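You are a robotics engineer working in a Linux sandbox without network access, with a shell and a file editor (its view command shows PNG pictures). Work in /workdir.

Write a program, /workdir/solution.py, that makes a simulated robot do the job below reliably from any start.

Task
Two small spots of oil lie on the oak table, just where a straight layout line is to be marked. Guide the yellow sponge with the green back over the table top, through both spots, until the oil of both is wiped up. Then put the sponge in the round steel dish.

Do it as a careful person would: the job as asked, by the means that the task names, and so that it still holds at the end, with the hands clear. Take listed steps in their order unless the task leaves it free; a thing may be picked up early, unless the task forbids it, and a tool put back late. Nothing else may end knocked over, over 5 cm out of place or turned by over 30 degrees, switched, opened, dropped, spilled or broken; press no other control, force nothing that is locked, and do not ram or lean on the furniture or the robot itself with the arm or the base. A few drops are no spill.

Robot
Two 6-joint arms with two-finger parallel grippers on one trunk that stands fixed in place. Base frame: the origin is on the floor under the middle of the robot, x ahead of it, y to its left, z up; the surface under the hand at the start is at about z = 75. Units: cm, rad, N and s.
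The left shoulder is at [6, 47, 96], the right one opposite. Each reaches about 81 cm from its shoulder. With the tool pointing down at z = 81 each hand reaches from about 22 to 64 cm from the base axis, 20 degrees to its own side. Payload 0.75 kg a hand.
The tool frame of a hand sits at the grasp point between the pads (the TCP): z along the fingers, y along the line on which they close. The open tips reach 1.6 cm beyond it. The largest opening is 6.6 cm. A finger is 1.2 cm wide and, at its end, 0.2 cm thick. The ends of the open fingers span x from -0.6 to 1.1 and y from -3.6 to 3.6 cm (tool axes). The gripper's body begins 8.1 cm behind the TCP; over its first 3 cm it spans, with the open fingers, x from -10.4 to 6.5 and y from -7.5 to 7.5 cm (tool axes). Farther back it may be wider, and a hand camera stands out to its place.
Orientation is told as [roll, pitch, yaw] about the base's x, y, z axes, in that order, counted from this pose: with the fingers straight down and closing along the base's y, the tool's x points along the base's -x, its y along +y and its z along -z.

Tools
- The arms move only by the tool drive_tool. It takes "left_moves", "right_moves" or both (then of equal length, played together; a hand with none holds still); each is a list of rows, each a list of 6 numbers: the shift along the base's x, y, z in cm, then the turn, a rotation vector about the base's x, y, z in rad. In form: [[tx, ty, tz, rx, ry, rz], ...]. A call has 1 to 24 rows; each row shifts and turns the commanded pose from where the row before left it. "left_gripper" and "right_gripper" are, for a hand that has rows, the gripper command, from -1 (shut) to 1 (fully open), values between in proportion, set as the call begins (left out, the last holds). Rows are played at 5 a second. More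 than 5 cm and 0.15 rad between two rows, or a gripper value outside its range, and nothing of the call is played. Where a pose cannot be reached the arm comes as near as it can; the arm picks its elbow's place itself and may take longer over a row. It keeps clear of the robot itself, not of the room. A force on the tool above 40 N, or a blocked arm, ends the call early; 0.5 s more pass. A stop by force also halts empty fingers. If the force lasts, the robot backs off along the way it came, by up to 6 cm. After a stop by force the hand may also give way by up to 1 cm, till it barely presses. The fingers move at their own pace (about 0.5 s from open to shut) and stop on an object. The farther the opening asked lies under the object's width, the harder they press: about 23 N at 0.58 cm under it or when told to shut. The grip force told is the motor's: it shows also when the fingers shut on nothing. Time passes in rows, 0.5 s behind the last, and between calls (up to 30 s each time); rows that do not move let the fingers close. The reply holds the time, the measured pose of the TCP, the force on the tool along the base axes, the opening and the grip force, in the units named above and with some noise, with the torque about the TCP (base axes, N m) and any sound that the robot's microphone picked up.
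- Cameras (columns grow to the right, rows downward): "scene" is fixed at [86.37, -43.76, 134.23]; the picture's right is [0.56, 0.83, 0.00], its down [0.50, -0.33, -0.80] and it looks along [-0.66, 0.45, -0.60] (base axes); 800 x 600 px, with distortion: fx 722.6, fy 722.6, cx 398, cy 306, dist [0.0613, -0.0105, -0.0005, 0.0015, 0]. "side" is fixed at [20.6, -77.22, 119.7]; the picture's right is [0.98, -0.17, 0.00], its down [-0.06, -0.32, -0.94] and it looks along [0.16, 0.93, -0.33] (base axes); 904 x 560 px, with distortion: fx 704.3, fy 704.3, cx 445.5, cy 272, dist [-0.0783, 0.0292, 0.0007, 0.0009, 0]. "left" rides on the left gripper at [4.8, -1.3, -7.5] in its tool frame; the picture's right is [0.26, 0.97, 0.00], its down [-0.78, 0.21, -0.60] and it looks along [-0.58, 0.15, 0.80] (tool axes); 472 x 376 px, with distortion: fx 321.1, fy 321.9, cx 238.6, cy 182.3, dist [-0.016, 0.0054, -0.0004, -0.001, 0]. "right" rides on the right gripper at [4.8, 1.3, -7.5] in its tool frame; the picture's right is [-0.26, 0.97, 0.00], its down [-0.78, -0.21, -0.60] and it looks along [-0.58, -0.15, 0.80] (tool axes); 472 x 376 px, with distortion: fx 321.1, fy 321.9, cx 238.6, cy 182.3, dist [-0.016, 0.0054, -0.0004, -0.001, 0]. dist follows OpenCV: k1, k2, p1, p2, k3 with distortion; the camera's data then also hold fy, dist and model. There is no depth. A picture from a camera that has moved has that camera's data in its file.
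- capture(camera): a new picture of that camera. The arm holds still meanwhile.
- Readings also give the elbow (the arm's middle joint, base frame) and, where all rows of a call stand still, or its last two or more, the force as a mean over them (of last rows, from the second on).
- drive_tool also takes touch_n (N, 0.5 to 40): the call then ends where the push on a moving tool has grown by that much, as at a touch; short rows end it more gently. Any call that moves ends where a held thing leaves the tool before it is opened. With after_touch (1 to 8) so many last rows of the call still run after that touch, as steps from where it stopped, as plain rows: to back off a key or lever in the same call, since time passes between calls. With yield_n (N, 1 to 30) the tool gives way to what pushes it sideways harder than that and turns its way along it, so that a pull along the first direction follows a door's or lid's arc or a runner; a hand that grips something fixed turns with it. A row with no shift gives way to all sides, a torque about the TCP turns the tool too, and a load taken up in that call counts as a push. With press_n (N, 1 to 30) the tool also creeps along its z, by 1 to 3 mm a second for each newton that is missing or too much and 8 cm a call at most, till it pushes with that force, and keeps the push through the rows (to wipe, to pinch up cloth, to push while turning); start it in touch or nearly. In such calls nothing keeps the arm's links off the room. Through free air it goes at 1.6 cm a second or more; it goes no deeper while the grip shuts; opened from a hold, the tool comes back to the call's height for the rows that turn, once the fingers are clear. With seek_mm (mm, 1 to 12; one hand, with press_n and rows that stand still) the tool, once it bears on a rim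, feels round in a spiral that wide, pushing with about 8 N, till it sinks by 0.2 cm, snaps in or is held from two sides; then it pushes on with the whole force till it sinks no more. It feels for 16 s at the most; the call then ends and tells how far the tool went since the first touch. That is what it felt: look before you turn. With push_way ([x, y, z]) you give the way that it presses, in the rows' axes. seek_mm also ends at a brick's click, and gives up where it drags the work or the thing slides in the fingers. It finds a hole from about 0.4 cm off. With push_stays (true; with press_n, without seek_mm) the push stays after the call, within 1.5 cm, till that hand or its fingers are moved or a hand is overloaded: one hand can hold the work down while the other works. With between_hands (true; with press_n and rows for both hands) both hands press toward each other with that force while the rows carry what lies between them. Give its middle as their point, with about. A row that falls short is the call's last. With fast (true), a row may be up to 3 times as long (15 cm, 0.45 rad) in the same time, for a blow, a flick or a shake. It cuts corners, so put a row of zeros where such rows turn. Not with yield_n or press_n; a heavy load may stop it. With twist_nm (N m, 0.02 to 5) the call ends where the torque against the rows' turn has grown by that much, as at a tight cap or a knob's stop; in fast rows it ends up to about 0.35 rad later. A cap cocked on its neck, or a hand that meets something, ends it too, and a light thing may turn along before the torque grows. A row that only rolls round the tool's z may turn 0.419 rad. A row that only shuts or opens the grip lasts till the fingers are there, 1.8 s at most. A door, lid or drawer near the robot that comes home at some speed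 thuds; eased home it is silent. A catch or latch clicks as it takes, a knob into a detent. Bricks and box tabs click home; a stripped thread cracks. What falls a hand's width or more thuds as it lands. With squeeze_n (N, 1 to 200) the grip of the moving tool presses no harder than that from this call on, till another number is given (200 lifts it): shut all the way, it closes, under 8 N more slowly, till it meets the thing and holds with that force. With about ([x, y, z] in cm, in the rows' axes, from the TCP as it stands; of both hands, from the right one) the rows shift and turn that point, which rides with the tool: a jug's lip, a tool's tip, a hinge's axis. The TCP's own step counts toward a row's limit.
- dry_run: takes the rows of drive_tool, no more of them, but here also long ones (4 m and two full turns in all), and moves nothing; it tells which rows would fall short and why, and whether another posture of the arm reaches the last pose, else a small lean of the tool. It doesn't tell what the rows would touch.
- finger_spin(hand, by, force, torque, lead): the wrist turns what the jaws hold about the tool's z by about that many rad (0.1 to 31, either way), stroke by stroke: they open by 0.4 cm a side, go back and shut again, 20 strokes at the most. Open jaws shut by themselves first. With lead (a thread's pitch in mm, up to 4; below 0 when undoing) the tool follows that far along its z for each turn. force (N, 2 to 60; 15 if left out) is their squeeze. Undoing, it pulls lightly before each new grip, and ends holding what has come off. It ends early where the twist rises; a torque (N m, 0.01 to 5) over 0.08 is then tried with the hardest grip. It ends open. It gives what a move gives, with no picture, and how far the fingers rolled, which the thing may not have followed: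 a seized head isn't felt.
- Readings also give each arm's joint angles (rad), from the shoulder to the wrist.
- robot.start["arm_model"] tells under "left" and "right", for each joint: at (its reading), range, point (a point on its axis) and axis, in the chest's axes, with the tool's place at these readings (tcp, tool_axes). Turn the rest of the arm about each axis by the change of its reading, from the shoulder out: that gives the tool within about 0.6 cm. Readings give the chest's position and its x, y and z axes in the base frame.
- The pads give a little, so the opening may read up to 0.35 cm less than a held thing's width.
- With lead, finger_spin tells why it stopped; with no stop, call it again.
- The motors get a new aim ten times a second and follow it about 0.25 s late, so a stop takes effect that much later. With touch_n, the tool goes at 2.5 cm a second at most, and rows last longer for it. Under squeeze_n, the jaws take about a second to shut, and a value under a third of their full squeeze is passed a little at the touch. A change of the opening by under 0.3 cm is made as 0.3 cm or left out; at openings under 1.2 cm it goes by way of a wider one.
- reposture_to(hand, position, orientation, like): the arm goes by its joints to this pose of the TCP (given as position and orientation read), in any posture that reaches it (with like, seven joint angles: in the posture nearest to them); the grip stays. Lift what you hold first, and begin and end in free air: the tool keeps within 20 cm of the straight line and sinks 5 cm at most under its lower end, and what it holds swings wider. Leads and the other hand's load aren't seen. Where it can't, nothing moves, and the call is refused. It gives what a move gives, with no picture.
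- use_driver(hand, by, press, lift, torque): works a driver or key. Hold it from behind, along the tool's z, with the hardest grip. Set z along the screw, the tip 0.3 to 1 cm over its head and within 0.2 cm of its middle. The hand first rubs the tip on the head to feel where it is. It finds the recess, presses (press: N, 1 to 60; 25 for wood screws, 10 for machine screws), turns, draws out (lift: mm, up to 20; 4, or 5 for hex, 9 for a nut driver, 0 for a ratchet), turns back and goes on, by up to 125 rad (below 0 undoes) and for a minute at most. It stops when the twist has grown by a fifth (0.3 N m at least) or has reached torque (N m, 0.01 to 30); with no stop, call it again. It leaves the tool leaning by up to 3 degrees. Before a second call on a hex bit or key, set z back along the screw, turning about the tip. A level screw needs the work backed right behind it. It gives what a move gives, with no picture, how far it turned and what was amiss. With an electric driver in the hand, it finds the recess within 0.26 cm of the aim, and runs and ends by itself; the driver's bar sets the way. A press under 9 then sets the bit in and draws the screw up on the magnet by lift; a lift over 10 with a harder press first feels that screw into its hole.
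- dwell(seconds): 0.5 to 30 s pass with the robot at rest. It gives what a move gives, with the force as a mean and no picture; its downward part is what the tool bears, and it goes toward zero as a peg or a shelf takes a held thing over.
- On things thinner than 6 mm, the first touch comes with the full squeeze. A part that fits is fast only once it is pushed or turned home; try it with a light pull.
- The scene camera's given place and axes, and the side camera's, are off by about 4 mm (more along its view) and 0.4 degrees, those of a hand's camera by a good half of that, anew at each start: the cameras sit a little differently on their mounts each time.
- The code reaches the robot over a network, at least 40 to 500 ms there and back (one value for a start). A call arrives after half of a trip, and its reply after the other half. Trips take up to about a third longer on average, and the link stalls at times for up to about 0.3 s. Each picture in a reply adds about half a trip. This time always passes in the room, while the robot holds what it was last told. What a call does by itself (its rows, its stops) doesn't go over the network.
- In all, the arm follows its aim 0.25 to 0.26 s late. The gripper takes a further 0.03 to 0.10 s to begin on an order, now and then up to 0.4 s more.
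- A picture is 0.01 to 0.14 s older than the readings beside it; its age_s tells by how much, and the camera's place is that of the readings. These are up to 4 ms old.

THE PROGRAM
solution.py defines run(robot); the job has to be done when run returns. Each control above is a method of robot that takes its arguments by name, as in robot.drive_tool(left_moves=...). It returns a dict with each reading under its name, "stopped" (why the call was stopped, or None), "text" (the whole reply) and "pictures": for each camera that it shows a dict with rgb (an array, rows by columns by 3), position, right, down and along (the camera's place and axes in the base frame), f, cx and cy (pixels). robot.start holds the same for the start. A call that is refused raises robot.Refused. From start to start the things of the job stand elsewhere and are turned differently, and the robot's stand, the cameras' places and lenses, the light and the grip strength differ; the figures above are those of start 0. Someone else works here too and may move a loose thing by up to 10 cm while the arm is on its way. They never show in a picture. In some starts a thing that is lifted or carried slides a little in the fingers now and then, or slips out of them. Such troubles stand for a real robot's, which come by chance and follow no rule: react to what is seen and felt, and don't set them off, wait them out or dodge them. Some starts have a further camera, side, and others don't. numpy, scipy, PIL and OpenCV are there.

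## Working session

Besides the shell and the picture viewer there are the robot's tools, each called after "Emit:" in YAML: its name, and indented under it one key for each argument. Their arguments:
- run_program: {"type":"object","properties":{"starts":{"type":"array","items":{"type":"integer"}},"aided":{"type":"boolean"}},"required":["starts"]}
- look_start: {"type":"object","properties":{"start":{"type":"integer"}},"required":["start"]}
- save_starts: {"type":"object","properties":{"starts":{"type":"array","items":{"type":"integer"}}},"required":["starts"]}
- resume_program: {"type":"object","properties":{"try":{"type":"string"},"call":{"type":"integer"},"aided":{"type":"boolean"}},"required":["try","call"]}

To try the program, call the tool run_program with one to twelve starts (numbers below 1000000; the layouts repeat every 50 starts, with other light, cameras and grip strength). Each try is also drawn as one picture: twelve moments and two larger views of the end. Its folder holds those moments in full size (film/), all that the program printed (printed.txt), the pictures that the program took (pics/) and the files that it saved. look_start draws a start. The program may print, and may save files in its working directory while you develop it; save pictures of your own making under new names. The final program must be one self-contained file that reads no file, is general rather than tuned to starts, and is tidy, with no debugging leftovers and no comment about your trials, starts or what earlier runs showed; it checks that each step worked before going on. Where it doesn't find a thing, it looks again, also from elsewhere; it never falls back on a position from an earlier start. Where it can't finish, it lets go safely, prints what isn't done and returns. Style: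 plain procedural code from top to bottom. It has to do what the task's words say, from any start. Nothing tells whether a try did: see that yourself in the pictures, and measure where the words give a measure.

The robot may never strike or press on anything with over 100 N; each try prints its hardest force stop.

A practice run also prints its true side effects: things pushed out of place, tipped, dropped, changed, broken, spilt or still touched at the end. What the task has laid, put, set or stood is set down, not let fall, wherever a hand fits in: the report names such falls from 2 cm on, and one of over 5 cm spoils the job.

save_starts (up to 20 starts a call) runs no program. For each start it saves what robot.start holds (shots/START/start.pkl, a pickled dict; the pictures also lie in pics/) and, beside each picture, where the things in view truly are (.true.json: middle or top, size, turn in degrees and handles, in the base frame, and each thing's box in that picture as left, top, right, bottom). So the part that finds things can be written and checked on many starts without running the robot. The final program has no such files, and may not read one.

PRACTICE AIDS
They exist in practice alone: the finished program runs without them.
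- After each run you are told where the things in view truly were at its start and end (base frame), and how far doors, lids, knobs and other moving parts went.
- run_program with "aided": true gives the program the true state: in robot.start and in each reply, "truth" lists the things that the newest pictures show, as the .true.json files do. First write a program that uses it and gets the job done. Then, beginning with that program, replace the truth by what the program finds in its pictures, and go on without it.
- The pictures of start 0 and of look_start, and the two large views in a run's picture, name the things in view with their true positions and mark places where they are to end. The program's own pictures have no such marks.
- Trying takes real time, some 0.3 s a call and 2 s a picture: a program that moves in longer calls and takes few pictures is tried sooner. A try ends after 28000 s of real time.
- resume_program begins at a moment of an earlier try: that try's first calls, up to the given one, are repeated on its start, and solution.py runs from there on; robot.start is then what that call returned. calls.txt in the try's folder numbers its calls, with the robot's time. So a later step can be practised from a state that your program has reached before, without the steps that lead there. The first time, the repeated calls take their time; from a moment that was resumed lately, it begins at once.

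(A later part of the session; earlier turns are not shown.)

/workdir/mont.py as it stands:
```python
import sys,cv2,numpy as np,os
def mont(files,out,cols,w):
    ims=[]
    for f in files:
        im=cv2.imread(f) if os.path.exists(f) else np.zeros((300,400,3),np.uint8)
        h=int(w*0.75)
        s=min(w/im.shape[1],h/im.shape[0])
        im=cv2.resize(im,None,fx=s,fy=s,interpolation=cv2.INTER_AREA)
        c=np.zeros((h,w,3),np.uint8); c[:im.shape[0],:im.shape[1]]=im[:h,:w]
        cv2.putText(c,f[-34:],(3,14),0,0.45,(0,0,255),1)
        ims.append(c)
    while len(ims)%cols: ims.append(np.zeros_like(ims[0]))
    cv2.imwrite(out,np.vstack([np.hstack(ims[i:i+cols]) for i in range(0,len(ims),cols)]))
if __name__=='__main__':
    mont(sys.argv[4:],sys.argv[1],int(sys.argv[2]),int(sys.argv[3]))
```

```bash
cd /workdir; cat > lib.py <<'EOF'
import cv2
import numpy as np
from scipy.ndimage import binary_fill_holes, map_coordinates
from scipy.optimize import least_squares
from scipy.spatial.transform import Rotation

TABLE = 75.0
SPONGE = np.array([9.4, 6.4, 3.2])
DISH_RADIUS, DISH_HEIGHT = 7.5, 4.2
CELL = 0.15
AREA = np.array([16.0, -40.0, 70.0, 40.0])
DOWN = np.diag([-1.0, 1.0, -1.0])
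TIP = np.array([0.3, 0.0, 1.6])
UP = np.array([0.0, 0.0, 1.0])
JAW = 3.3
GRIP = 0.1
DEPTH = 1.9
HOOK = 0.19
OTHER = {"left": "right", "right": "left"}

state = {}


def turn(axis, angle):
    return Rotation.from_euler(axis, angle).as_matrix()


def rotvec(R):
    return Rotation.from_matrix(R).as_rotvec()


def wrap(angle, period=2 * np.pi):
    return (angle + period / 2) % period - period / 2


def attitude(yaw, tilt=0.0, roll=0.0):
    return turn("z", yaw) @ turn("x", roll) @ turn("y", -tilt) @ DOWN


def project(pic, points):
    d = np.asarray(points, float) - pic["position"]
    depth = np.maximum(d @ pic["along"], 1e-3)
    x, y = np.clip(d @ pic["right"] / depth, -1.5, 1.5), np.clip(d @ pic["down"] / depth, -1.5, 1.5)
    k1, k2, p1, p2, k3 = pic.get("dist", np.zeros(5))
    r2 = x * x + y * y
    gain = 1 + r2 * (k1 + r2 * (k2 + r2 * k3))
    u = x * gain + 2 * p1 * x * y + p2 * (r2 + 2 * x * x)
    v = y * gain + p1 * (r2 + 2 * y * y) + 2 * p2 * x * y
    return np.stack([pic["f"] * u + pic["cx"], pic.get("fy", pic["f"]) * v + pic["cy"]], -1)


def rays(pic, pixels):
    K = np.array([[pic["f"], 0, pic["cx"]], [0, pic.get("fy", pic["f"]), pic["cy"]], [0, 0, 1.0]])
    dist = np.asarray(pic.get("dist", np.zeros(5)), float)
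    n = cv2.undistortPoints(np.asarray(pixels, float).reshape(-1, 1, 2), K, dist).reshape(-1, 2)
    d = n[:, :1] * pic["right"] + n[:, 1:] * pic["down"] + pic["along"]
    return d / np.linalg.norm(d, axis=1, keepdims=True)


def on_plane(pic, pixels, z):
    d = rays(pic, pixels)
    return pic["position"] + d * (z - pic["position"][2]) / np.minimum(d[:, 2:], -1e-3)


def sample(image, pixels):
    return map_coordinates(image, [pixels[..., 1], pixels[..., 0]], order=1, mode="nearest")


def camera_offset(pic, tcp, R):
    image = cv2.GaussianBlur(np.log(pic["rgb"][..., 0].astype(np.float32) + 40), (0, 0), 0.8)
    finger = np.array([[1.11, 4.0, 0.2], [0.8, 3.5, 1.6], [0.8, 3.3, 1.6],
                       [-0.19, 3.3, 1.6], [-0.53, 3.37, 0.2], [0.4, 3.5, 0.6]])
    points, normals = [], []
    for corners in (finger, finger * [1, -1, 1]):
        px = project(pic, tcp + corners @ R.T)
        for a, b in ((0, 1), (2, 3), (3, 4)):
            points.extend(np.linspace(corners[a], corners[b], 12)[1:-1])
            n = np.array([px[b, 1] - px[a, 1], px[a, 0] - px[b, 0]])
            normals.extend([-n / np.linalg.norm(n) * np.sign(n @ (px[5] - px[a]))] * 10)
    points, normals, best = np.array(points), 1.5 * np.array(normals), np.zeros(3)
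    for span, count in ((0.7, 19), (0.1, 9), (0.03, 7)):
        steps = np.linspace(-span, span, count)
        offsets = best + np.stack(np.meshgrid(steps, steps, steps), -1).reshape(-1, 3)
        px = project(pic, tcp + (points - offsets[:, None]) @ R.T)
        contrast = (sample(image, px + normals) - sample(image, px - normals)).mean(1)
        best = offsets[np.argmax(contrast)]
    return best, contrast.max()


def green_patches(pic):
    red, green, blue = cv2.split(cv2.GaussianBlur(pic["rgb"].astype(np.float32), (0, 0), 0.8))
    mask = ((green > 1.15 * red + 2) & (green > 1.08 * blue + 1)).astype(np.uint8)
    for operation in (cv2.MORPH_CLOSE, cv2.MORPH_OPEN):
        mask = cv2.morphologyEx(mask, operation, np.ones((3, 3)))
    patches = []
    for contour in cv2.findContours(mask, cv2.RETR_EXTERNAL, cv2.CHAIN_APPROX_NONE)[0]:
        if cv2.contourArea(contour) < 200:
            continue
        outline = contour[:, 0].astype(float)
        along = np.roll(outline, -4, 0) - np.roll(outline, 4, 0)
        normal = along[:, ::-1] * [-1, 1] / (np.linalg.norm(along, axis=1, keepdims=True) + 1e-9)
        profile = sample(red, outline[:, None] + np.arange(-3, 4.1, 0.5)[:, None] * normal[:, None])
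        inside, outside = profile[:, :1], profile[:, -1:]
        share = np.clip((profile - inside) / np.maximum(outside - inside, 1), 0, 1)
        edge = outline + normal * (4.25 - 0.5 * share.sum(1, keepdims=True))
        free = (outside > np.maximum(inside + 35, 1.8 * inside))[:, 0]
        free &= np.all((outline > 4) & (outline < np.array(mask.shape[::-1]) - 5), axis=1)
        if free.sum() > 30:
            patches.append((outline, edge[free]))
    return patches


def sponge_axes(q):
    return turn("xy", q[4:]) @ turn("z", q[3])


def outline_gap(q, origin, directions):
    R = sponge_axes(q)
    o, d = (origin - q[:3]) @ R, directions @ R
    gaps = []
    for z in (-0.1, -0.35, -0.7):
        t = (z - o[2]) / np.minimum(d[:, 2], -1e-3)
        a = np.abs(o[:2] + t[:, None] * d[:, :2]) - (SPONGE[:2] / 2 - 0.8)
        gaps.append((np.linalg.norm(np.maximum(a, 0), axis=1) + np.minimum(a.max(1), 0) - 0.8) / t)
    return np.min(gaps, 0)


def fit_sponge(pic, edge, guess, height_play, lean_play):
    d, weight = rays(pic, edge), np.sqrt(60 / len(edge))

    def residuals(q):
        gaps = outline_gap(q, pic["position"], d) * pic["f"] * weight
        return np.r_[gaps, 0.5 * (q[2] - guess[2]) / height_play, 0.5 * (q[4:] - guess[4:]) / lean_play]

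    q = least_squares(residuals, guess, loss="soft_l1", f_scale=0.5, x_scale=[1, 1, 1, 0.2, 0.2, 0.2], max_nfev=60).x
    gaps = np.abs(outline_gap(q, pic["position"], d)) * pic["f"]
    return q, np.percentile(gaps, 90)


def find_sponge(pic):
    best = None
    for outline, edge in green_patches(pic):
        xy = on_plane(pic, outline, TABLE + SPONGE[2])[:, :2].astype(np.float32)
        centre, size, angle = cv2.minAreaRect(xy)
        if 25 < cv2.contourArea(xy) < 110 and np.all((AREA[:2] < centre) & (centre < AREA[2:])):
            guess = np.r_[centre, TABLE + SPONGE[2], np.radians(angle + 90 * (size[1] > size[0])), 0, 0]
            q, misfit = fit_sponge(pic, edge, guess, 0.01, 0.001)
            if best is None or misfit < best[1]:
                best = q, misfit
    return best


def plan_view(pic, z):
    x, y = np.meshgrid(np.arange(AREA[0], AREA[2], CELL), np.arange(AREA[1], AREA[3], CELL), indexing="ij")
    px = project(pic, np.stack([x, y, np.full_like(x, z)], -1)).astype(np.float32)
    seen = np.all((px > 1) & (px < np.array(pic["rgb"].shape[1::-1]) - 2), axis=-1)
    view = cv2.remap(pic["rgb"], px[..., 0], px[..., 1], cv2.INTER_LINEAR, borderMode=cv2.BORDER_REPLICATE)
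    colour = np.log(cv2.GaussianBlur(view.astype(np.float32), (0, 0), 1.0) + 5)
    wood = seen & (colour[..., 0] - colour[..., 2] > 0.25) & (colour[..., 0] > np.log(110))
    if wood.sum() < 500:
        return colour, np.zeros_like(seen)
    return colour - np.median(colour[wood], 0), seen


def disc(radius):
    n = int(radius / CELL)
    return (np.hypot(*np.mgrid[-n:n + 1, -n:n + 1]) <= radius / CELL).astype(np.uint8)


def oil_map(pic):
    colour, seen = plan_view(pic, TABLE)
    red, green, blue = cv2.split(colour.astype(np.float32))
    top = seen & (abs(green - red) < 0.2) & (abs(blue - green + 0.085) < 0.365) & (green > -0.6)
    local = []
    for value in (blue - green, -green):
        coded = np.where(top, np.clip(value * 200 + 128, 0, 255), 128).astype(np.uint8)
        local.append(value - (cv2.medianBlur(coded, 81).astype(np.float32) - 128) / 200)
    return local[0], local[1], cv2.erode(top.astype(np.uint8), disc(0.3)) > 0


def find_spots(pic):
    blue, dark, top = oil_map(pic)
    oily = top & (dark < 0.35) & ((abs(blue) > 0.075) | (dark > 0.09) & (blue < 0))
    oily = binary_fill_holes(cv2.morphologyEx(oily.astype(np.uint8), cv2.MORPH_CLOSE, disc(0.3)))
    count, labels = cv2.connectedComponents(cv2.morphologyEx(oily.astype(np.uint8), cv2.MORPH_OPEN, disc(0.9)))
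    clean = top & (abs(blue) < 0.06) & (dark < 0.08)
    spots = []
    for k in range(1, count):
        blob = (labels == k).astype(np.uint8)
        cells = np.argwhere(blob)
        if 6 < len(cells) * CELL ** 2 < 35 and np.ptp(cells, axis=0).max() * CELL < 8:
            ring = cv2.dilate(blob, disc(1.1)) > cv2.dilate(blob, disc(0.5))
            if clean[ring].mean() > 0.85:
                spots.append(cells * CELL + AREA[:2])
    return sorted(spots, key=len, reverse=True)[:2]


def find_dish(pic):
    colour, seen = plan_view(pic, TABLE + DISH_HEIGHT)
    red, green, blue = cv2.split(colour.astype(np.float32))
    steel = (np.clip((blue - red - 0.12) / 0.2, 0, 1) * (seen & (green - red < 0.55) & (green > -1.25))).astype(np.float32)
    r = np.hypot(*np.mgrid[-60:61, -60:61]) * CELL
    inner, ring = r < DISH_RADIUS - 0.5, abs(r - DISH_RADIUS - 0.8) < 0.6
    score = cv2.filter2D(steel, -1, inner / inner.sum() - ring / ring.sum(), borderType=cv2.BORDER_CONSTANT)
    centre = np.array(np.unravel_index(np.argmax(score), score.shape)) * CELL
    angles = np.linspace(0, 2 * np.pi, 120, endpoint=False)
    ways, radii = np.c_[np.cos(angles), np.sin(angles)], DISH_RADIUS + np.arange(-1.3, 1.3, 0.1)
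    cells = ((centre + radii[:, None] * ways[:, None]) / CELL)[..., ::-1]
    profile = sample(steel, cells)
    good = (profile[:, :3].mean(1) > 0.7) & (profile[:, -4:].mean(1) < 0.2)
    good &= sample(seen.astype(np.float32), cells[:, -1]) > 0.9
    if good.sum() < 50:
        return None
    rim = centre + ways[good] * (radii[0] - 0.05 + 0.1 * profile[good].sum(1, keepdims=True))
    fit = least_squares(lambda c: np.linalg.norm(rim - c, axis=1) - DISH_RADIUS, centre, loss="cauchy", f_scale=0.15)
    return fit.x + AREA[:2] if np.sum(abs(fit.fun) < 0.3) >= 50 else None


def measured(hand):
    reading = state["reading"]
    return np.array(reading[hand + "_position"], float), turn("xyz", reading[hand + "_orientation"]) @ DOWN


def drive(hand, poses, speed=2.5, rest=2, grip=None, **options):
    position, R = state["aim"][hand]
    rows = []
    for goal, goal_R in poses:
        shift, spin = goal - position, rotvec(goal_R @ R.T)
        count = int(np.ceil(max(1, np.linalg.norm(shift) / speed, np.linalg.norm(spin) / min(0.12, 0.15 * speed))))
        rows += [(np.r_[shift, spin] / count).tolist()] * count
        position, R = goal, goal_R
    rows += [[0.0] * 6] * rest
    if grip is not None:
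        options[hand + "_gripper"] = grip
    for k in range(0, len(rows), 24):
        state["reading"] = state["robot"].drive_tool(**{hand + "_moves": rows[k:k + 24]}, **options)
        if state["reading"]["stopped"]:
            print("STOP", state["reading"]["stopped"])
            state["aim"][hand] = measured(hand)
            dbg(hand)
            return False
    state["aim"][hand] = position, R
    dbg(hand)
    return True


def dbg(h):
    r = state["reading"]; p, R = measured(h); a, Ra = state["aim"][h]
    print("  ", h, "t", r["time"], "p", p, "err", p - a, "rerr", np.degrees(rotvec(R @ Ra.T)).round(1), "F", r[h + "_wrist_force"], "w", r[h + "_grip_width"], r[h + "_gripper_force"])


def picture(camera):
    reply = state["robot"].capture(camera=camera)
    pic = dict(reply["pictures"][camera])
    if "truth" in reply:
        state["truth"] = [t for t in reply["truth"] if t["name"] == "sponge"]
    if camera in OTHER:
        tcp, R = measured(camera)
        if camera not in state["mount"]:
            state["mount"][camera] = camera_offset(pic, tcp, R)[0]
        pic["position"] = pic["position"] + R @ state["mount"][camera]
    return pic


def sight_sponge(hand, guess):
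    pic = picture(hand)
    patches = green_patches(pic)
    if not patches:
        return guess, np.inf
    edge = max(patches, key=lambda patch: len(patch[1]))[1]
    q, misfit = fit_sponge(pic, edge, guess, 2.0, 0.07)
    tcp, R = measured(hand)
    tips = (tcp + (TIP + [[0, -JAW, 0], [0, JAW, 0]]) @ R.T - q[:3]) @ sponge_axes(q)
    print("   sight", q[:3], np.degrees(q[3:]).round(1), "misfit %.2f" % misfit, len(edge), "tips", tips[0], tips[1], [(t["centre"], t["top_z"]) for t in state.get("truth", [])])
    return q, misfit


def relative(hand, q, side, targets, tilt):
    """Commanded poses that bring one fingertip to (outward offset, height, roll) at the sponge q."""
    tcp, R = measured(hand)
    aim, aim_R = state["aim"][hand]
    axes, level = sponge_axes(q), turn("z", q[3])
    tip = TIP + [0, side * JAW, 0]
    now = (tcp + R @ tip - q[:3]) @ axes
    poses = []
    for gap, height, roll in targets:
        goal_R = axes @ attitude(0, tilt, -side * roll)
        shift = level @ ([0.9 * np.tan(tilt), side * (SPONGE[1] / 2 + gap), height] - now)
        poses.append((aim + shift + (R - goal_R) @ tip, goal_R @ R.T @ aim_R))
    return poses


def shoulder(hand):
    return np.array(state["robot"].start["arm_model"][hand]["point"][1]) + state["reading"]["chest position"]


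def grasp(hand, centre, yaw, tilt):
    side = 1 if (shoulder(hand)[:2] - centre) @ [-np.sin(yaw), np.cos(yaw)] > 0 else -1
    R = attitude(yaw, tilt, -side * HOOK)
    above = np.r_[centre, TABLE + SPONGE[2] + 5] - R @ TIP
    drive(hand, [(above + 4 * UP, R), (above, R)], grip=1)
    q, misfit = sight_sponge(hand, np.r_[centre, TABLE + SPONGE[2], yaw, 0, 0])
    drive(hand, relative(hand, q, side, [(1.1, 1.5, HOOK)], tilt), speed=0.8)
    q, misfit = sight_sponge(hand, q)
    drive(hand, relative(hand, q, side, [(0.5, -0.5, HOOK)], tilt), speed=0.4)
    q, misfit = sight_sponge(hand, q)
    drive(hand, relative(hand, q, side, [(-0.3, -0.7, HOOK), (-0.55, -0.9, 0.03), (-0.65, -DEPTH, 0)], tilt), speed=0.2)
    q, misfit = sight_sponge(hand, q)
    return q, misfit


def begin(robot):
    state.update(robot=robot, reading=robot.start, mount={})
    state["aim"] = {hand: measured(hand) for hand in OTHER}
    np.set_printoptions(precision=2, suppress=True, linewidth=200)
EOF
cat lib.py > solution.py; cat >> solution.py <<'EOF'


def run(robot):
    begin(robot)
    pic = robot.start["pictures"]["scene"]
    q, m = find_sponge(pic); spots = find_spots(pic); dish = find_dish(pic)
    c = sorted([s.mean(0) for s in spots], key=lambda c: c[1])
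    print(q, m, c, dish)
    drive("right", [(np.array([30, -44, 102.]), attitude(0))], speed=4)
    h = "left"
    yaw = wrap(q[3] + 1.2, np.pi) - 1.2
    q, misfit = grasp(h, q[:2], yaw, 0)
    drive(h, [], grip=GRIP, rest=4); picture(h); print(state["truth"])
    p, R = state["aim"][h]
    place = np.r_[c[1] + [-3, 10.5], p[2]]
    R2 = turn("z", np.radians(-120) - yaw) @ R
    drive(h, [(p + 4.5 * UP, R)], speed=1); picture(h); print(state["truth"])
    drive(h, [(place + 4.5 * UP, R2), (place, R2)], speed=1.5); picture(h); print(state["truth"])
    drive(h, [], grip=1, rest=4); sight_sponge(h, np.r_[place[:2], 78.2, np.radians(-120), 0, 0])
    drive(h, [(place + 6 * UP, R2)], speed=0.5); sight_sponge(h, np.r_[place[:2], 78.2, np.radians(-120), 0, 0])
    drive(h, [(place + 16 * UP, R2), (np.array([30, 44, 102.]), attitude(-0.5))], speed=4)
    q0, m = find_sponge(picture("scene")); print(q0, m, state["truth"])
    h = "right"; tilt = 0.35
    yaw = wrap(q0[3] - 1.0, np.pi) + 1.0
    drive(h, [(np.r_[q0[:2], 92], attitude(yaw, tilt))], speed=4)
    q, misfit = grasp(h, q0[:2], yaw, tilt)
    drive(h, [], grip=GRIP, rest=4); picture(h); picture("scene"); picture("side"); print(state["truth"])
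EOF
```

```text
(no output)
```

Emit:
run_program:
  starts: [0,9,13]
  aided: true

```text
start 0: the program ran to its end; ended at 57 s after 34 calls; force stops 0; side effects: sponge is still touched; sponge was laid on the spill, not wiped over it; picture: runs/006_start0/film.png
truly, at the start (base frame, cm): sponge middle [37.9, 10.3, 76.6]; parts dish top [52.0, -10.0, 76.4], turned -90.0 degrees; hex key middle [49.5, 24.0, 75.2], turned -86.0 degrees; steel parts dish middle [52.0, -10.0, 77.1], turned -90.0 degrees; green practice cube middle [49.3, 34.7, 76.8], turned -88.0 degrees; blue practice cube middle [49.3, 38.5, 76.8], turned -90.0 degrees; cube tray middle [51.2, 38.5, 75.8], turned -90.0 degrees; black practice cube middle [53.1, 38.5, 76.8], turned -89.0 degrees; red practice cube middle [49.3, 42.3, 76.8], turned -92.0 degrees; yellow practice cube middle [53.1, 42.3, 76.8], turned -91.0 degrees
truly, at the end (base frame, cm): sponge middle [33.4, 5.3, 76.6]; parts dish top [52.0, -10.0, 76.4], turned -90.0 degrees; hex key middle [49.5, 24.0, 75.2], turned -86.0 degrees; steel parts dish middle [52.0, -10.0, 77.1], turned -90.0 degrees; red practice cube middle [49.3, 42.3, 76.8], turned -92.0 degrees; blue practice cube middle [49.3, 38.5, 76.8], turned -90.0 degrees; green practice cube middle [49.3, 34.7, 76.8], turned -88.0 degrees; yellow practice cube middle [53.1, 42.3, 76.8], turned -91.0 degrees; cube tray middle [51.2, 38.5, 75.8], turned -90.0 degrees; black practice cube middle [53.1, 38.5, 76.8], turned -89.0 degrees; thumb screw middle [52.5, 49.8, 76.4], turned -90.0 degrees; thumb screw middle [52.5, 53.4, 76.4], turned -90.0 degrees; thumb screw middle [52.5, 57.0, 76.4], turned -90.0 degrees; yellow box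 stop release knob middle [68.5, 39.7, 87.4], turned to -0.0 degrees (shut 0.0, open 40.0); yellow box stop button middle [68.5, 39.7, 86.2], slid to -0.0 (shut 0.0, open 0.5); yellow stop box middle [68.5, 40.4, 82.3], turned -90.0 degrees
truly, parts that move: yellow box stop release knob turns from 0 (shut) to 40 (open) degrees: -0 at the start, -0 to -0 on the way, -0 at the end; yellow box stop button slides from 0 (shut) to 5 (open) mm: -0 at the start, -0 to -0 on the way, -0 at the end
[37.5, 5.7, 79.6]], 'top_z': 80.5}]
   left t 24.7 p [33.35  4.49 78.07] err [-0.16  0.18  0.81] rerr [0.6 1.6 0.1] F [-3.9, 6.1, 6.8] w 3.79 6.9
[{'name': 'sponge', 'centre': [33.5, 5.0, 76.7], 'corners': [[38.3, 7.3, 75.4], [32.8, 10.2, 75.5], [28.6, 2.7, 75.4], [34.1, -0.3, 75.4]], 'top_z': 78.3}]
   left t 27.3 p [33.38  4.51 78.05] err [-0.13  0.2   0.79] rerr [0.6 1.4 0. ] F [4.7, -4.7, -0.7] w 6.59 0.0
   sight [33.4   4.57 78.11] [-117.5   -0.5   -1.5] misfit 0.24 567 tips [-0.29 -3.3  -1.64] [-0.12  3.3  -1.7 ] [([33.5, 5.0, 76.6], 78.2)]
   left t 31.2 p [33.01  4.92 81.61] err [-0.5   0.61 -1.65] rerr [ 2.7  3.1 -0.1] F [-1.5, 3.8, -9.5] w 6.59 0.1
   sight [32.93  5.04 78.09] [-114.8   -0.4   -1.5] misfit 0.15 509 tips [-0.49 -3.13  2.09] [0.02 3.44 1.75] [([32.9, 5.5, 76.6], 78.2)]
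   left t 36.2 p [ 30.14  43.74 102.42] err [ 0.14 -0.26  0.42] rerr [-1.1  0.7 -0.5] F [12.0, -2.2, 4.4] w 6.59 0.1
[33.52  5.36 78.2   1.12 -0.   -0.  ] 0.25994975634349343 [{'name': 'sponge', 'centre': [32.9, 5.5, 76.6], 'corners': [[37.6, 8.2, 75.3], [32.2, 10.8, 77.9], [28.3, 2.8, 76.7], [33.7, 0.1, 77.9]], 'top_z': 78.2}]
   right t 40.4 p [33.57  5.21 91.65] err [ 0.05 -0.15 -0.35] rerr [0.2 0.6 0.1] F [-10.9, -20.5, -2.4] w 6.59 0.0
   right t 42.4 p [33.23  5.21 85.07] err [ 0.1  -0.04  0.29] rerr [0.5 0.5 0.5] F [2.7, 3.2, 4.8] w 6.59 0.1
   sight [32.45  6.22 78.68] [61.7  1.9  1.1] misfit 0.19 286 tips [ 0.06 -4.5   5.55] [-0.32  1.95  4.17] [([32.9, 5.5, 76.6], 78.2)]
   right t 45.0 p [31.2   6.36 81.99] err [-0.1  -0.38 -0.04] rerr [0.2 0.1 0.3] F [-2.6, -7.7, 4.6] w 6.59 0.0
   sight [32.4   6.06 78.58] [61.8  2.3  1.1] misfit 0.29 428 tips [ 0.03 -2.24  2.45] [0.05 4.23 1.14] [([32.9, 5.5, 76.6], 78.2)]
   right t 47.6 p [31.65  6.56 80.54] err [-0.27 -0.16  0.18] rerr [0.4 0.1 0.5] F [-1.7, -0.7, 5.4] w 6.59 0.1
   sight [32.4   6.03 78.59] [61.7  2.3  1.1] misfit 0.33 482 tips [ 0.45 -2.56  0.96] [ 0.42  3.92 -0.29] [([32.9, 5.5, 76.6], 78.2)]
   right t 52.8 p [33.04  5.8  78.29] err [-0.34 -0.04  0.15] rerr [0.6 0.1 0.3] F [2.4, 5.9, 5.7] w 6.59 0.1
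   sight [32.93  5.72 78.67] [60.9  2.3  0.9] misfit 0.80 481 tips [ 0.42 -3.35 -2.01] [ 0.34  3.25 -1.97] [([33.3, 5.3, 76.6], 78.2)]
   right t 55.4 p [33.08  5.81 78.27] err [-0.3  -0.03  0.13] rerr [0.7 0.  0.2] F [-6.1, -11.9, 4.1] w 3.79 7.6
[{'name': 'sponge', 'centre': [33.3, 5.3, 76.6], 'corners': [[38.0, 7.7, 75.4], [32.5, 10.5, 75.4], [28.6, 2.8, 75.4], [34.2, 0.0, 75.4]], 'top_z': 78.2}]

start 9: the program ran to its end; ended at 54 s after 34 calls; force stops 0; side effects: sponge is still touched; sponge was laid on the spill, not wiped over it; picture: runs/006_start9/film.png
truly, at the start (base frame, cm): sponge middle [35.8, 7.3, 76.6]; parts dish top [52.0, -10.0, 76.4], turned -90.0 degrees; hex key middle [49.5, 24.0, 75.2], turned -86.0 degrees; steel parts dish middle [52.0, -10.0, 77.1], turned -90.0 degrees; green practice cube middle [49.3, 34.7, 76.8], turned -88.0 degrees; blue practice cube middle [49.3, 38.5, 76.8], turned -90.0 degrees; cube tray middle [51.2, 38.5, 75.8], turned -90.0 degrees; black practice cube middle [53.1, 38.5, 76.8], turned -89.0 degrees; red practice cube middle [49.3, 42.3, 76.8], turned -92.0 degrees; yellow practice cube middle [53.1, 42.3, 76.8], turned -91.0 degrees
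truly, at the end (base frame, cm): sponge middle [34.0, 5.1, 76.7]; parts dish top [52.0, -10.0, 76.4], turned -90.0 degrees; hex key middle [49.5, 24.0, 75.2], turned -86.0 degrees; steel parts dish middle [52.0, -10.0, 77.1], turned -90.0 degrees; red practice cube middle [49.3, 42.3, 76.8], turned -92.0 degrees; blue practice cube middle [49.3, 38.5, 76.8], turned -90.0 degrees; green practice cube middle [49.3, 34.7, 76.8], turned -88.0 degrees; yellow practice cube middle [53.1, 42.3, 76.8], turned -91.0 degrees; cube tray middle [51.2, 38.5, 75.8], turned -90.0 degrees; black practice cube middle [53.1, 38.5, 76.8], turned -89.0 degrees; thumb screw middle [52.5, 49.8, 76.4], turned -90.0 degrees; thumb screw middle [52.5, 53.4, 76.4], turned -90.0 degrees; thumb screw middle [52.5, 57.0, 76.4], turned -90.0 degrees; yellow box stop release knob middle [68.5, 39.7, 87.4], turned to -0.0 degrees (shut 0.0, open 40.0); yellow stop box middle [68.5, 40.4, 82.3], turned -90.0 degrees
truly, parts that move: yellow box stop release knob turns from 0 (shut) to 40 (open) degrees: -0 at the start, -0 to -0 on the way, -0 at the end; yellow box stop button slides from 0 (shut) to 5 (open) mm: -0 at the start, -0 to -0 on the way, -0 at the end
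err [-0.2  1.4  0.1] F [0.2, 0.2, 4.4] w 3.75 7.3
[{'name': 'sponge', 'centre': [33.9, 4.9, 77.3], 'corners': [[38.7, 7.4, 78.2], [33.5, 10.2, 78.2], [29.0, 2.6, 76.3], [34.6, -0.4, 76.4]], 'top_z': 79.2}]
   left t 25.4 p [33.89  4.58 78.32] err [ 0.18 -0.18  0.74] rerr [-0.1  1.4  0.1] F [1.0, 0.4, 4.1] w 6.57 0.1
   sight [33.75  4.23 78.2 ] [-122.7    2.1   -2.8] misfit 0.51 591 tips [-0.59 -3.34 -1.58] [-0.49  3.26 -1.47] [([33.9, 4.8, 76.6], 78.2)]
   left t 29.2 p [33.54  5.13 81.98] err [-0.17  0.37 -1.6 ] rerr [2.  3.  0.1] F [-1.4, 2.2, -8.7] w 6.57 0.0
   sight [33.49  5.1  78.19] [-118.2    2.3   -3. ] misfit 0.17 487 tips [-0.77 -3.18  2.26] [-0.13  3.38  2.07] [([33.3, 5.4, 76.6], 78.2)]
   left t 34.2 p [ 30.4   43.43 102.59] err [ 0.4  -0.57  0.59] rerr [-0.8  0.  -0.3] F [10.3, -2.8, 1.4] w 6.57 0.1
[34.1   5.78 78.19  1.13  0.   -0.01] 0.5711959655989545 [{'name': 'sponge', 'centre': [33.3, 5.4, 76.6], 'corners': [[37.9, 8.2, 75.3], [32.4, 10.7, 76.7], [28.6, 2.6, 77.9], [34.1, 0.1, 76.7]], 'top_z': 78.2}]
   right t 38.3 p [34.22  5.55 91.45] err [ 0.12 -0.23 -0.55] rerr [-0.9  1.  -0.1] F [-9.8, -18.7, -0.7] w 6.6 0.0
   right t 40.2 p [33.9   5.62 84.84] err [ 0.19 -0.05  0.06] rerr [-0.2  0.4  0.1] F [3.2, 5.8, 5.5] w 6.6 0.0
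   sight [33.25  4.79 78.15] [63.3  0.1  2.3] misfit 0.18 279 tips [ 1.29 -3.53  5.87] [1.14 2.91 4.42] [([33.3, 5.4, 76.6], 78.2)]
   right t 42.8 p [32.48  5.45 81.85] err [ 0.35 -0.05  0.09] rerr [-0.2  0.3  0.3] F [2.3, 5.5, 5.9] w 6.6 0.0
   sight [33.43  4.73 78.11] [63.2  0.1  2.2] misfit 0.32 408 tips [ 0.44 -2.24  2.75] [0.41 4.24 1.49] [([33.3, 5.4, 76.6], 78.2)]
   right t 45.5 p [32.6   5.21 79.86] err [0.03 0.04 0.09] rerr [-0.1  0.4  0.3] F [2.0, 3.4, 5.1] w 6.6 0.1
   sight [33.55  4.74 78.1 ] [63.  -0.1  2.2] misfit 0.40 479 tips [ 0.24 -2.42  0.76] [ 0.22  4.06 -0.47] [([33.3, 5.4, 76.6], 78.2)]
   right t 50.5 p [34.1   4.25 77.45] err [-0.16 -0.16 -0.29] rerr [-0.7  0.5  0.2] F [-4.3, -5.6, 3.6] w 6.6 0.0
   sight [34.31  4.53 78.33] [62.9  0.6  3. ] misfit 0.55 293 tips [-0.09 -3.32 -2.43] [-0.08  3.28 -2.56] [([33.8, 5.1, 76.6], 78.2)]
STOP stopped in row 2 (right hand): the held thing left the tool; the commanded pose is now the measured one
   right t 52.5 p [34.23  4.26 77.49] err [0. 0. 0.] rerr [0. 0. 0.] F [2.8, 5.5, -0.3] w 3.57 9.0
[{'name': 'sponge', 'centre': [34.0, 5.1, 76.7], 'corners': [[38.6, 7.6, 77.9], [33.0, 10.3, 77.9], [29.3, 2.7, 75.4], [34.9, 0.0, 75.4]], 'top_z': 78.3}]

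start 13: the program ran to its end; ended at 60 s after 34 calls; force stops 0; side effects: sponge is still touched; picture: runs/006_start13/film.png
truly, at the start (base frame, cm): sponge middle [44.8, 12.2, 76.6]; parts dish top [50.7, -7.5, 76.4], turned -98.0 degrees; steel parts dish middle [50.7, -7.5, 77.1], turned -98.0 degrees; hex key middle [49.5, 29.0, 75.2], turned -86.0 degrees; green practice cube middle [49.3, 39.7, 76.8], turned -88.0 degrees; blue practice cube middle [49.3, 43.5, 76.8], turned -90.0 degrees; cube tray middle [51.2, 43.5, 75.8], turned -90.0 degrees; black practice cube middle [53.1, 43.5, 76.8], turned -89.0 degrees; red practice cube middle [49.3, 47.3, 76.8], turned -92.0 degrees
truly, at the end (base frame, cm): sponge middle [32.1, 10.9, 76.7]; parts dish top [50.7, -7.5, 76.4], turned -98.0 degrees; hex key middle [49.5, 29.0, 75.2], turned -86.0 degrees; steel parts dish middle [50.7, -7.5, 77.1], turned -98.0 degrees; blue practice cube middle [49.3, 43.5, 76.8], turned -90.0 degrees; red practice cube middle [49.3, 47.3, 76.8], turned -92.0 degrees; green practice cube middle [49.3, 39.7, 76.8], turned -88.0 degrees; cube tray middle [51.2, 43.5, 75.8], turned -90.0 degrees; black practice cube middle [53.1, 43.5, 76.8], turned -89.0 degrees; yellow practice cube middle [53.1, 47.3, 76.8], turned -91.0 degrees; thumb screw middle [52.5, 54.8, 76.4], turned -90.0 degrees; thumb screw middle [52.5, 58.4, 76.4], turned -90.0 degrees; thumb screw middle [52.5, 62.0, 76.4], turned -90.0 degrees; yellow box stop release knob middle [68.5, 44.7, 87.4], turned to -0.0 degrees (shut 0.0, open 40.0); yellow box stop button middle [68.5, 44.7, 86.2], slid to -0.0 (shut 0.0, open 0.5); yellow stop box middle [68.5, 45.4, 82.3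], turned -90.0 degrees
truly, parts that move: yellow box stop button slides from 0 (shut) to 5 (open) mm: -0 at the start, -0 to -0 on the way, -0 at the end; yellow box stop release knob turns from 0 (shut) to 40 (open) degrees: -0 at the start, -0 to -0 on the way, -0 at the end
, 'top_z': 80.3}]
   left t 27.2 p [32.89  9.55 78.57] err [0.04 0.16 0.74] rerr [0.1 1.5 0.2] F [0.9, -1.2, 6.4] w 3.74 6.7
[{'name': 'sponge', 'centre': [33.1, 10.1, 76.8], 'corners': [[38.0, 12.2, 75.5], [32.5, 15.4, 75.7], [28.2, 8.2, 75.7], [33.5, 4.8, 78.0]], 'top_z': 78.7}]
   left t 29.5 p [32.85  9.55 78.44] err [0.   0.16 0.61] rerr [-0.   1.4  0.2] F [4.1, -4.3, 4.6] w 6.59 0.0
   sight [32.83  9.76 78.43] [-118.    -1.1    0.2] misfit 0.26 565 tips [-0.1  -3.24 -1.47] [-0.16  3.35 -1.72] [([33.1, 10.1, 76.6], 78.2)]
   left t 33.7 p [32.29 10.29 82.26] err [-0.56  0.9  -1.57] rerr [2.  2.9 0.1] F [-2.2, 2.9, -9.9] w 6.59 0.0
   sight [32.33 10.16 78.44] [-115.    -0.8    0.1] misfit 0.15 513 tips [-0.53 -3.47  2.49] [-0.24  3.11  1.97] [([32.5, 10.6, 76.6], 78.2)]
   left t 38.6 p [ 30.17  44.04 102.28] err [0.17 0.04 0.28] rerr [-1.1  0.6 -0.2] F [13.8, -3.2, 3.5] w 6.59 0.0
[32.57 10.44 78.2   1.09 -0.   -0.  ] 0.3488241944002235 [{'name': 'sponge', 'centre': [32.5, 10.6, 76.6], 'corners': [[37.3, 13.2, 77.9], [32.0, 16.0, 77.9], [27.8, 8.0, 75.3], [33.1, 5.2, 76.7]], 'top_z': 78.2}]
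   right t 43.1 p [32.55 10.16 91.89] err [-0.02 -0.28 -0.11] rerr [-0.   0.7 -0. ] F [-12.7, -28.0, -4.4] w 6.59 0.1
   right t 45.2 p [32.53  9.96 85.23] err [-0.19 -0.1   0.45] rerr [0.4 0.3 0.2] F [2.5, 5.0, 5.6] w 6.59 0.0
   sight [32.46 11.27 78.69] [63.7  1.8 -0.7] misfit 0.17 351 tips [-0.78 -3.55  4.36] [-0.61  2.92  5.64] [([32.5, 10.6, 76.6], 78.2)]
   right t 47.8 p [33.39 10.13 81.75] err [-0.42 -0.49 -0.14] rerr [-0.4  0.8  0.3] F [-12.3, -20.2, 3.9] w 6.59 0.0
   sight [32.45 11.11 78.65] [63.6  2.  -0.9] misfit 0.26 441 tips [-0.12 -4.2   0.9 ] [-0.11  2.28  2.17] [([32.5, 10.6, 76.6], 78.2)]
   right t 50.3 p [33.54 10.88 80.65] err [-0.   -0.33  0.17] rerr [0.3 0.5 0.1] F [0.1, -0.4, 4.7] w 6.59 0.1
   sight [32.49 11.11 78.64] [63.6  1.9 -0.9] misfit 0.29 431 tips [ 0.62 -3.98 -0.2 ] [0.62 2.5  1.05] [([32.5, 10.6, 76.6], 78.2)]
   right t 55.8 p [31.74 11.25 78.17] err [-0.08 -0.53 -0.02] rerr [-0.1  0.8  0.1] F [-2.6, -6.3, 3.4] w 6.59 0.1
   sight [31.82 11.27 78.66] [65.5  1.9 -0.6] misfit 0.85 467 tips [ 0.08 -3.26 -2.08] [ 0.3   3.34 -2.11] [([32.1, 10.8, 76.6], 78.2)]
   right t 58.1 p [31.7  11.3  78.18] err [-0.12 -0.48 -0.01] rerr [-0.1  0.5  0. ] F [-9.7, -22.1, 4.8] w 3.78 7.6
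[{'name': 'sponge', 'centre': [32.1, 10.9, 76.7], 'corners': [[36.8, 13.3, 75.4], [31.2, 16.1, 75.4], [27.3, 8.4, 75.3], [33.0, 5.7, 75.4]], 'top_z': 78.3}]
```

```bash
cd /workdir; head -24 runs/006_start9/printed.txt | cut -c1-200; python3 mont.py view/a.png 5 400 $(ls runs/006_start13/pics/0*.png | tail -n +5)
```

```text
[36.6   7.64 78.19  2.66  0.   -0.01] 0.4858606813100705 [array([ 36.75, -13.49]), array([36.71, -5.74])] [52.65 -9.54]
   right t 2.4 p [ 30.24 -43.83 102.2 ] err [0.24 0.17 0.2 ] rerr [0.3 0.3 0.1] F [14.2, 4.2, 3.2] w 6.6 0.1
   left t 4.9 p [36.93  7.66 85.47] err [-0.08 -0.11  0.7 ] rerr [-0.6 -0.1  0. ] F [2.5, -3.9, 5.8] w 6.6 0.0
   sight [36.    7.43 77.91] [-30.7   2.4  -2.3] misfit 0.18 371 tips [ 0.68 -2.51  6.79] [0.3  3.87 5.12] [([35.8, 7.3, 76.6], 78.2)]
   left t 7.5 p [36.91  8.34 81.71] err [0.18 0.09 0.76] rerr [-0.9  0.3  0.5] F [4.2, -3.5, 5.3] w 6.6 0.1
   sight [35.79  7.14 77.93] [-31.    2.4  -2.1] misfit 0.22 406 tips [ 0.12 -1.74  2.75] [0.04 4.74 1.47] [([35.8, 7.3, 76.6], 78.2)]
   left t 10.2 p [36.1   7.78 79.49] err [-0.03  0.39  0.52] rerr [-0.6  0.4  0.2] F [-4.6, 5.6, 3.9] w 6.6 0.1
   sight [35.69  6.94 78.  ] [-31.2   2.2  -2.3] misfit 0.27 507 tips [-0.38 -2.52  0.48] [-0.37  3.96 -0.73] [([35.8, 7.3, 76.6], 78.2)]
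   left t 15.3 p [35.51  6.18 77.56] err [-0.04  0.46  0.35] rerr [-0.6  0.5  0. ] F [-10.2, 15.0, 2.9] w 6.6 0.0
   sight [35.62  6.17 78.29] [-29.4   1.9  -2.7] misfit 0.37 602 tips [-0.55 -3.37 -2.32] [-0.32  3.22 -2.32] [([35.6, 6.8, 76.6], 78.2)]
STOP stopped in row 2 (left hand): the held thing left the tool; the commanded pose is now the measured one
   left t 17.6 p [35.46  6.1  77.58] err [0. 0. 0.] rerr [0. 0. 0.] F [3.8, -6.0, 1.5] w 3.84 6.9
[{'name': 'sponge', 'centre': [35.5, 6.6, 76.6], 'corners': [[40.7, 7.6, 75.4], [33.1, 11.3, 75.4], [30.4, 5.8, 77.9], [38.1, 1.9, 77.9]], 'top_z': 78.3}]
STOP stopped in row 1 (left hand): the held thing left the tool; the commanded pose is now the measured one
   left t 18.5 p [35.47  6.19 77.59] err [0. 0. 0.] rerr [0. 0. 0.] F [0.5, -0.6, -0.4] w 3.78 7.5
[{'name': 'sponge', 'centre': [35.5, 6.7, 76.6], 'corners': [[40.7, 7.6, 75.3], [32.9, 11.4, 77.9], [30.4, 5.8, 75.3], [38.0, 2.0, 75.4]], 'top_z': 78.3}]
   left t 23.4 p [33.92  4.56 78.37] err [ 0.21 -0.2   0.79] rerr [-0.2  1.4  0.1] F [0.2, 0.2, 4.4] w 3.75 7.3
[{'name': 'sponge', 'centre': [33.9, 4.9, 77.3], 'corners': [[38.7, 7.4, 78.2], [33.5, 10.2, 78.2], [29.0, 2.6, 76.3], [34.6, -0.4, 76.4]], 'top_z': 79.2}]
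   left t 25.4 p [33.89  4.58 78.32] err [ 0.18 -0.18  0.74] rerr [-0.1  1.4  0.1] F [1.0, 0.4, 4.1] w 6.57 0.1
   sight [33.75  4.23 78.2 ] [-122.7    2.1   -2.8] misfit 0.51 591 tips [-0.59 -3.34 -1.58] [-0.49  3.26 -1.47] [([33.9, 4.8, 76.6], 78.2)]
   left t 29.2 p [33.54  5.13 81.98] err [-0.17  0.37 -1.6 ] rerr [2.  3.  0.1] F [-1.4, 2.2, -8.7] w 6.57 0.0
   sight [33.49  5.1  78.19] [-118.2    2.3   -3. ] misfit 0.17 487 tips [-0.77 -3.18  2.26] [-0.13  3.38  2.07] [([33.3, 5.4, 76.6], 78.2)]
   left t 34.2 p [ 30.4   43.43 102.59] err [ 0.4  -0.57  0.59] rerr [-0.8  0.  -0.3] F [10.3, -2.8, 1.4] w 6.57 0.1
[34.1   5.78 78.19  1.13  0.   -0.01] 0.5711959655989545 [{'name': 'sponge', 'centre': [33.3, 5.4, 76.6], 'corners': [[37.9, 8.2, 75.3], [32.4, 10.7, 76.7], [28.6, 2.6, 77.9], [34.1, 0.1, 76.7]], 'top
```

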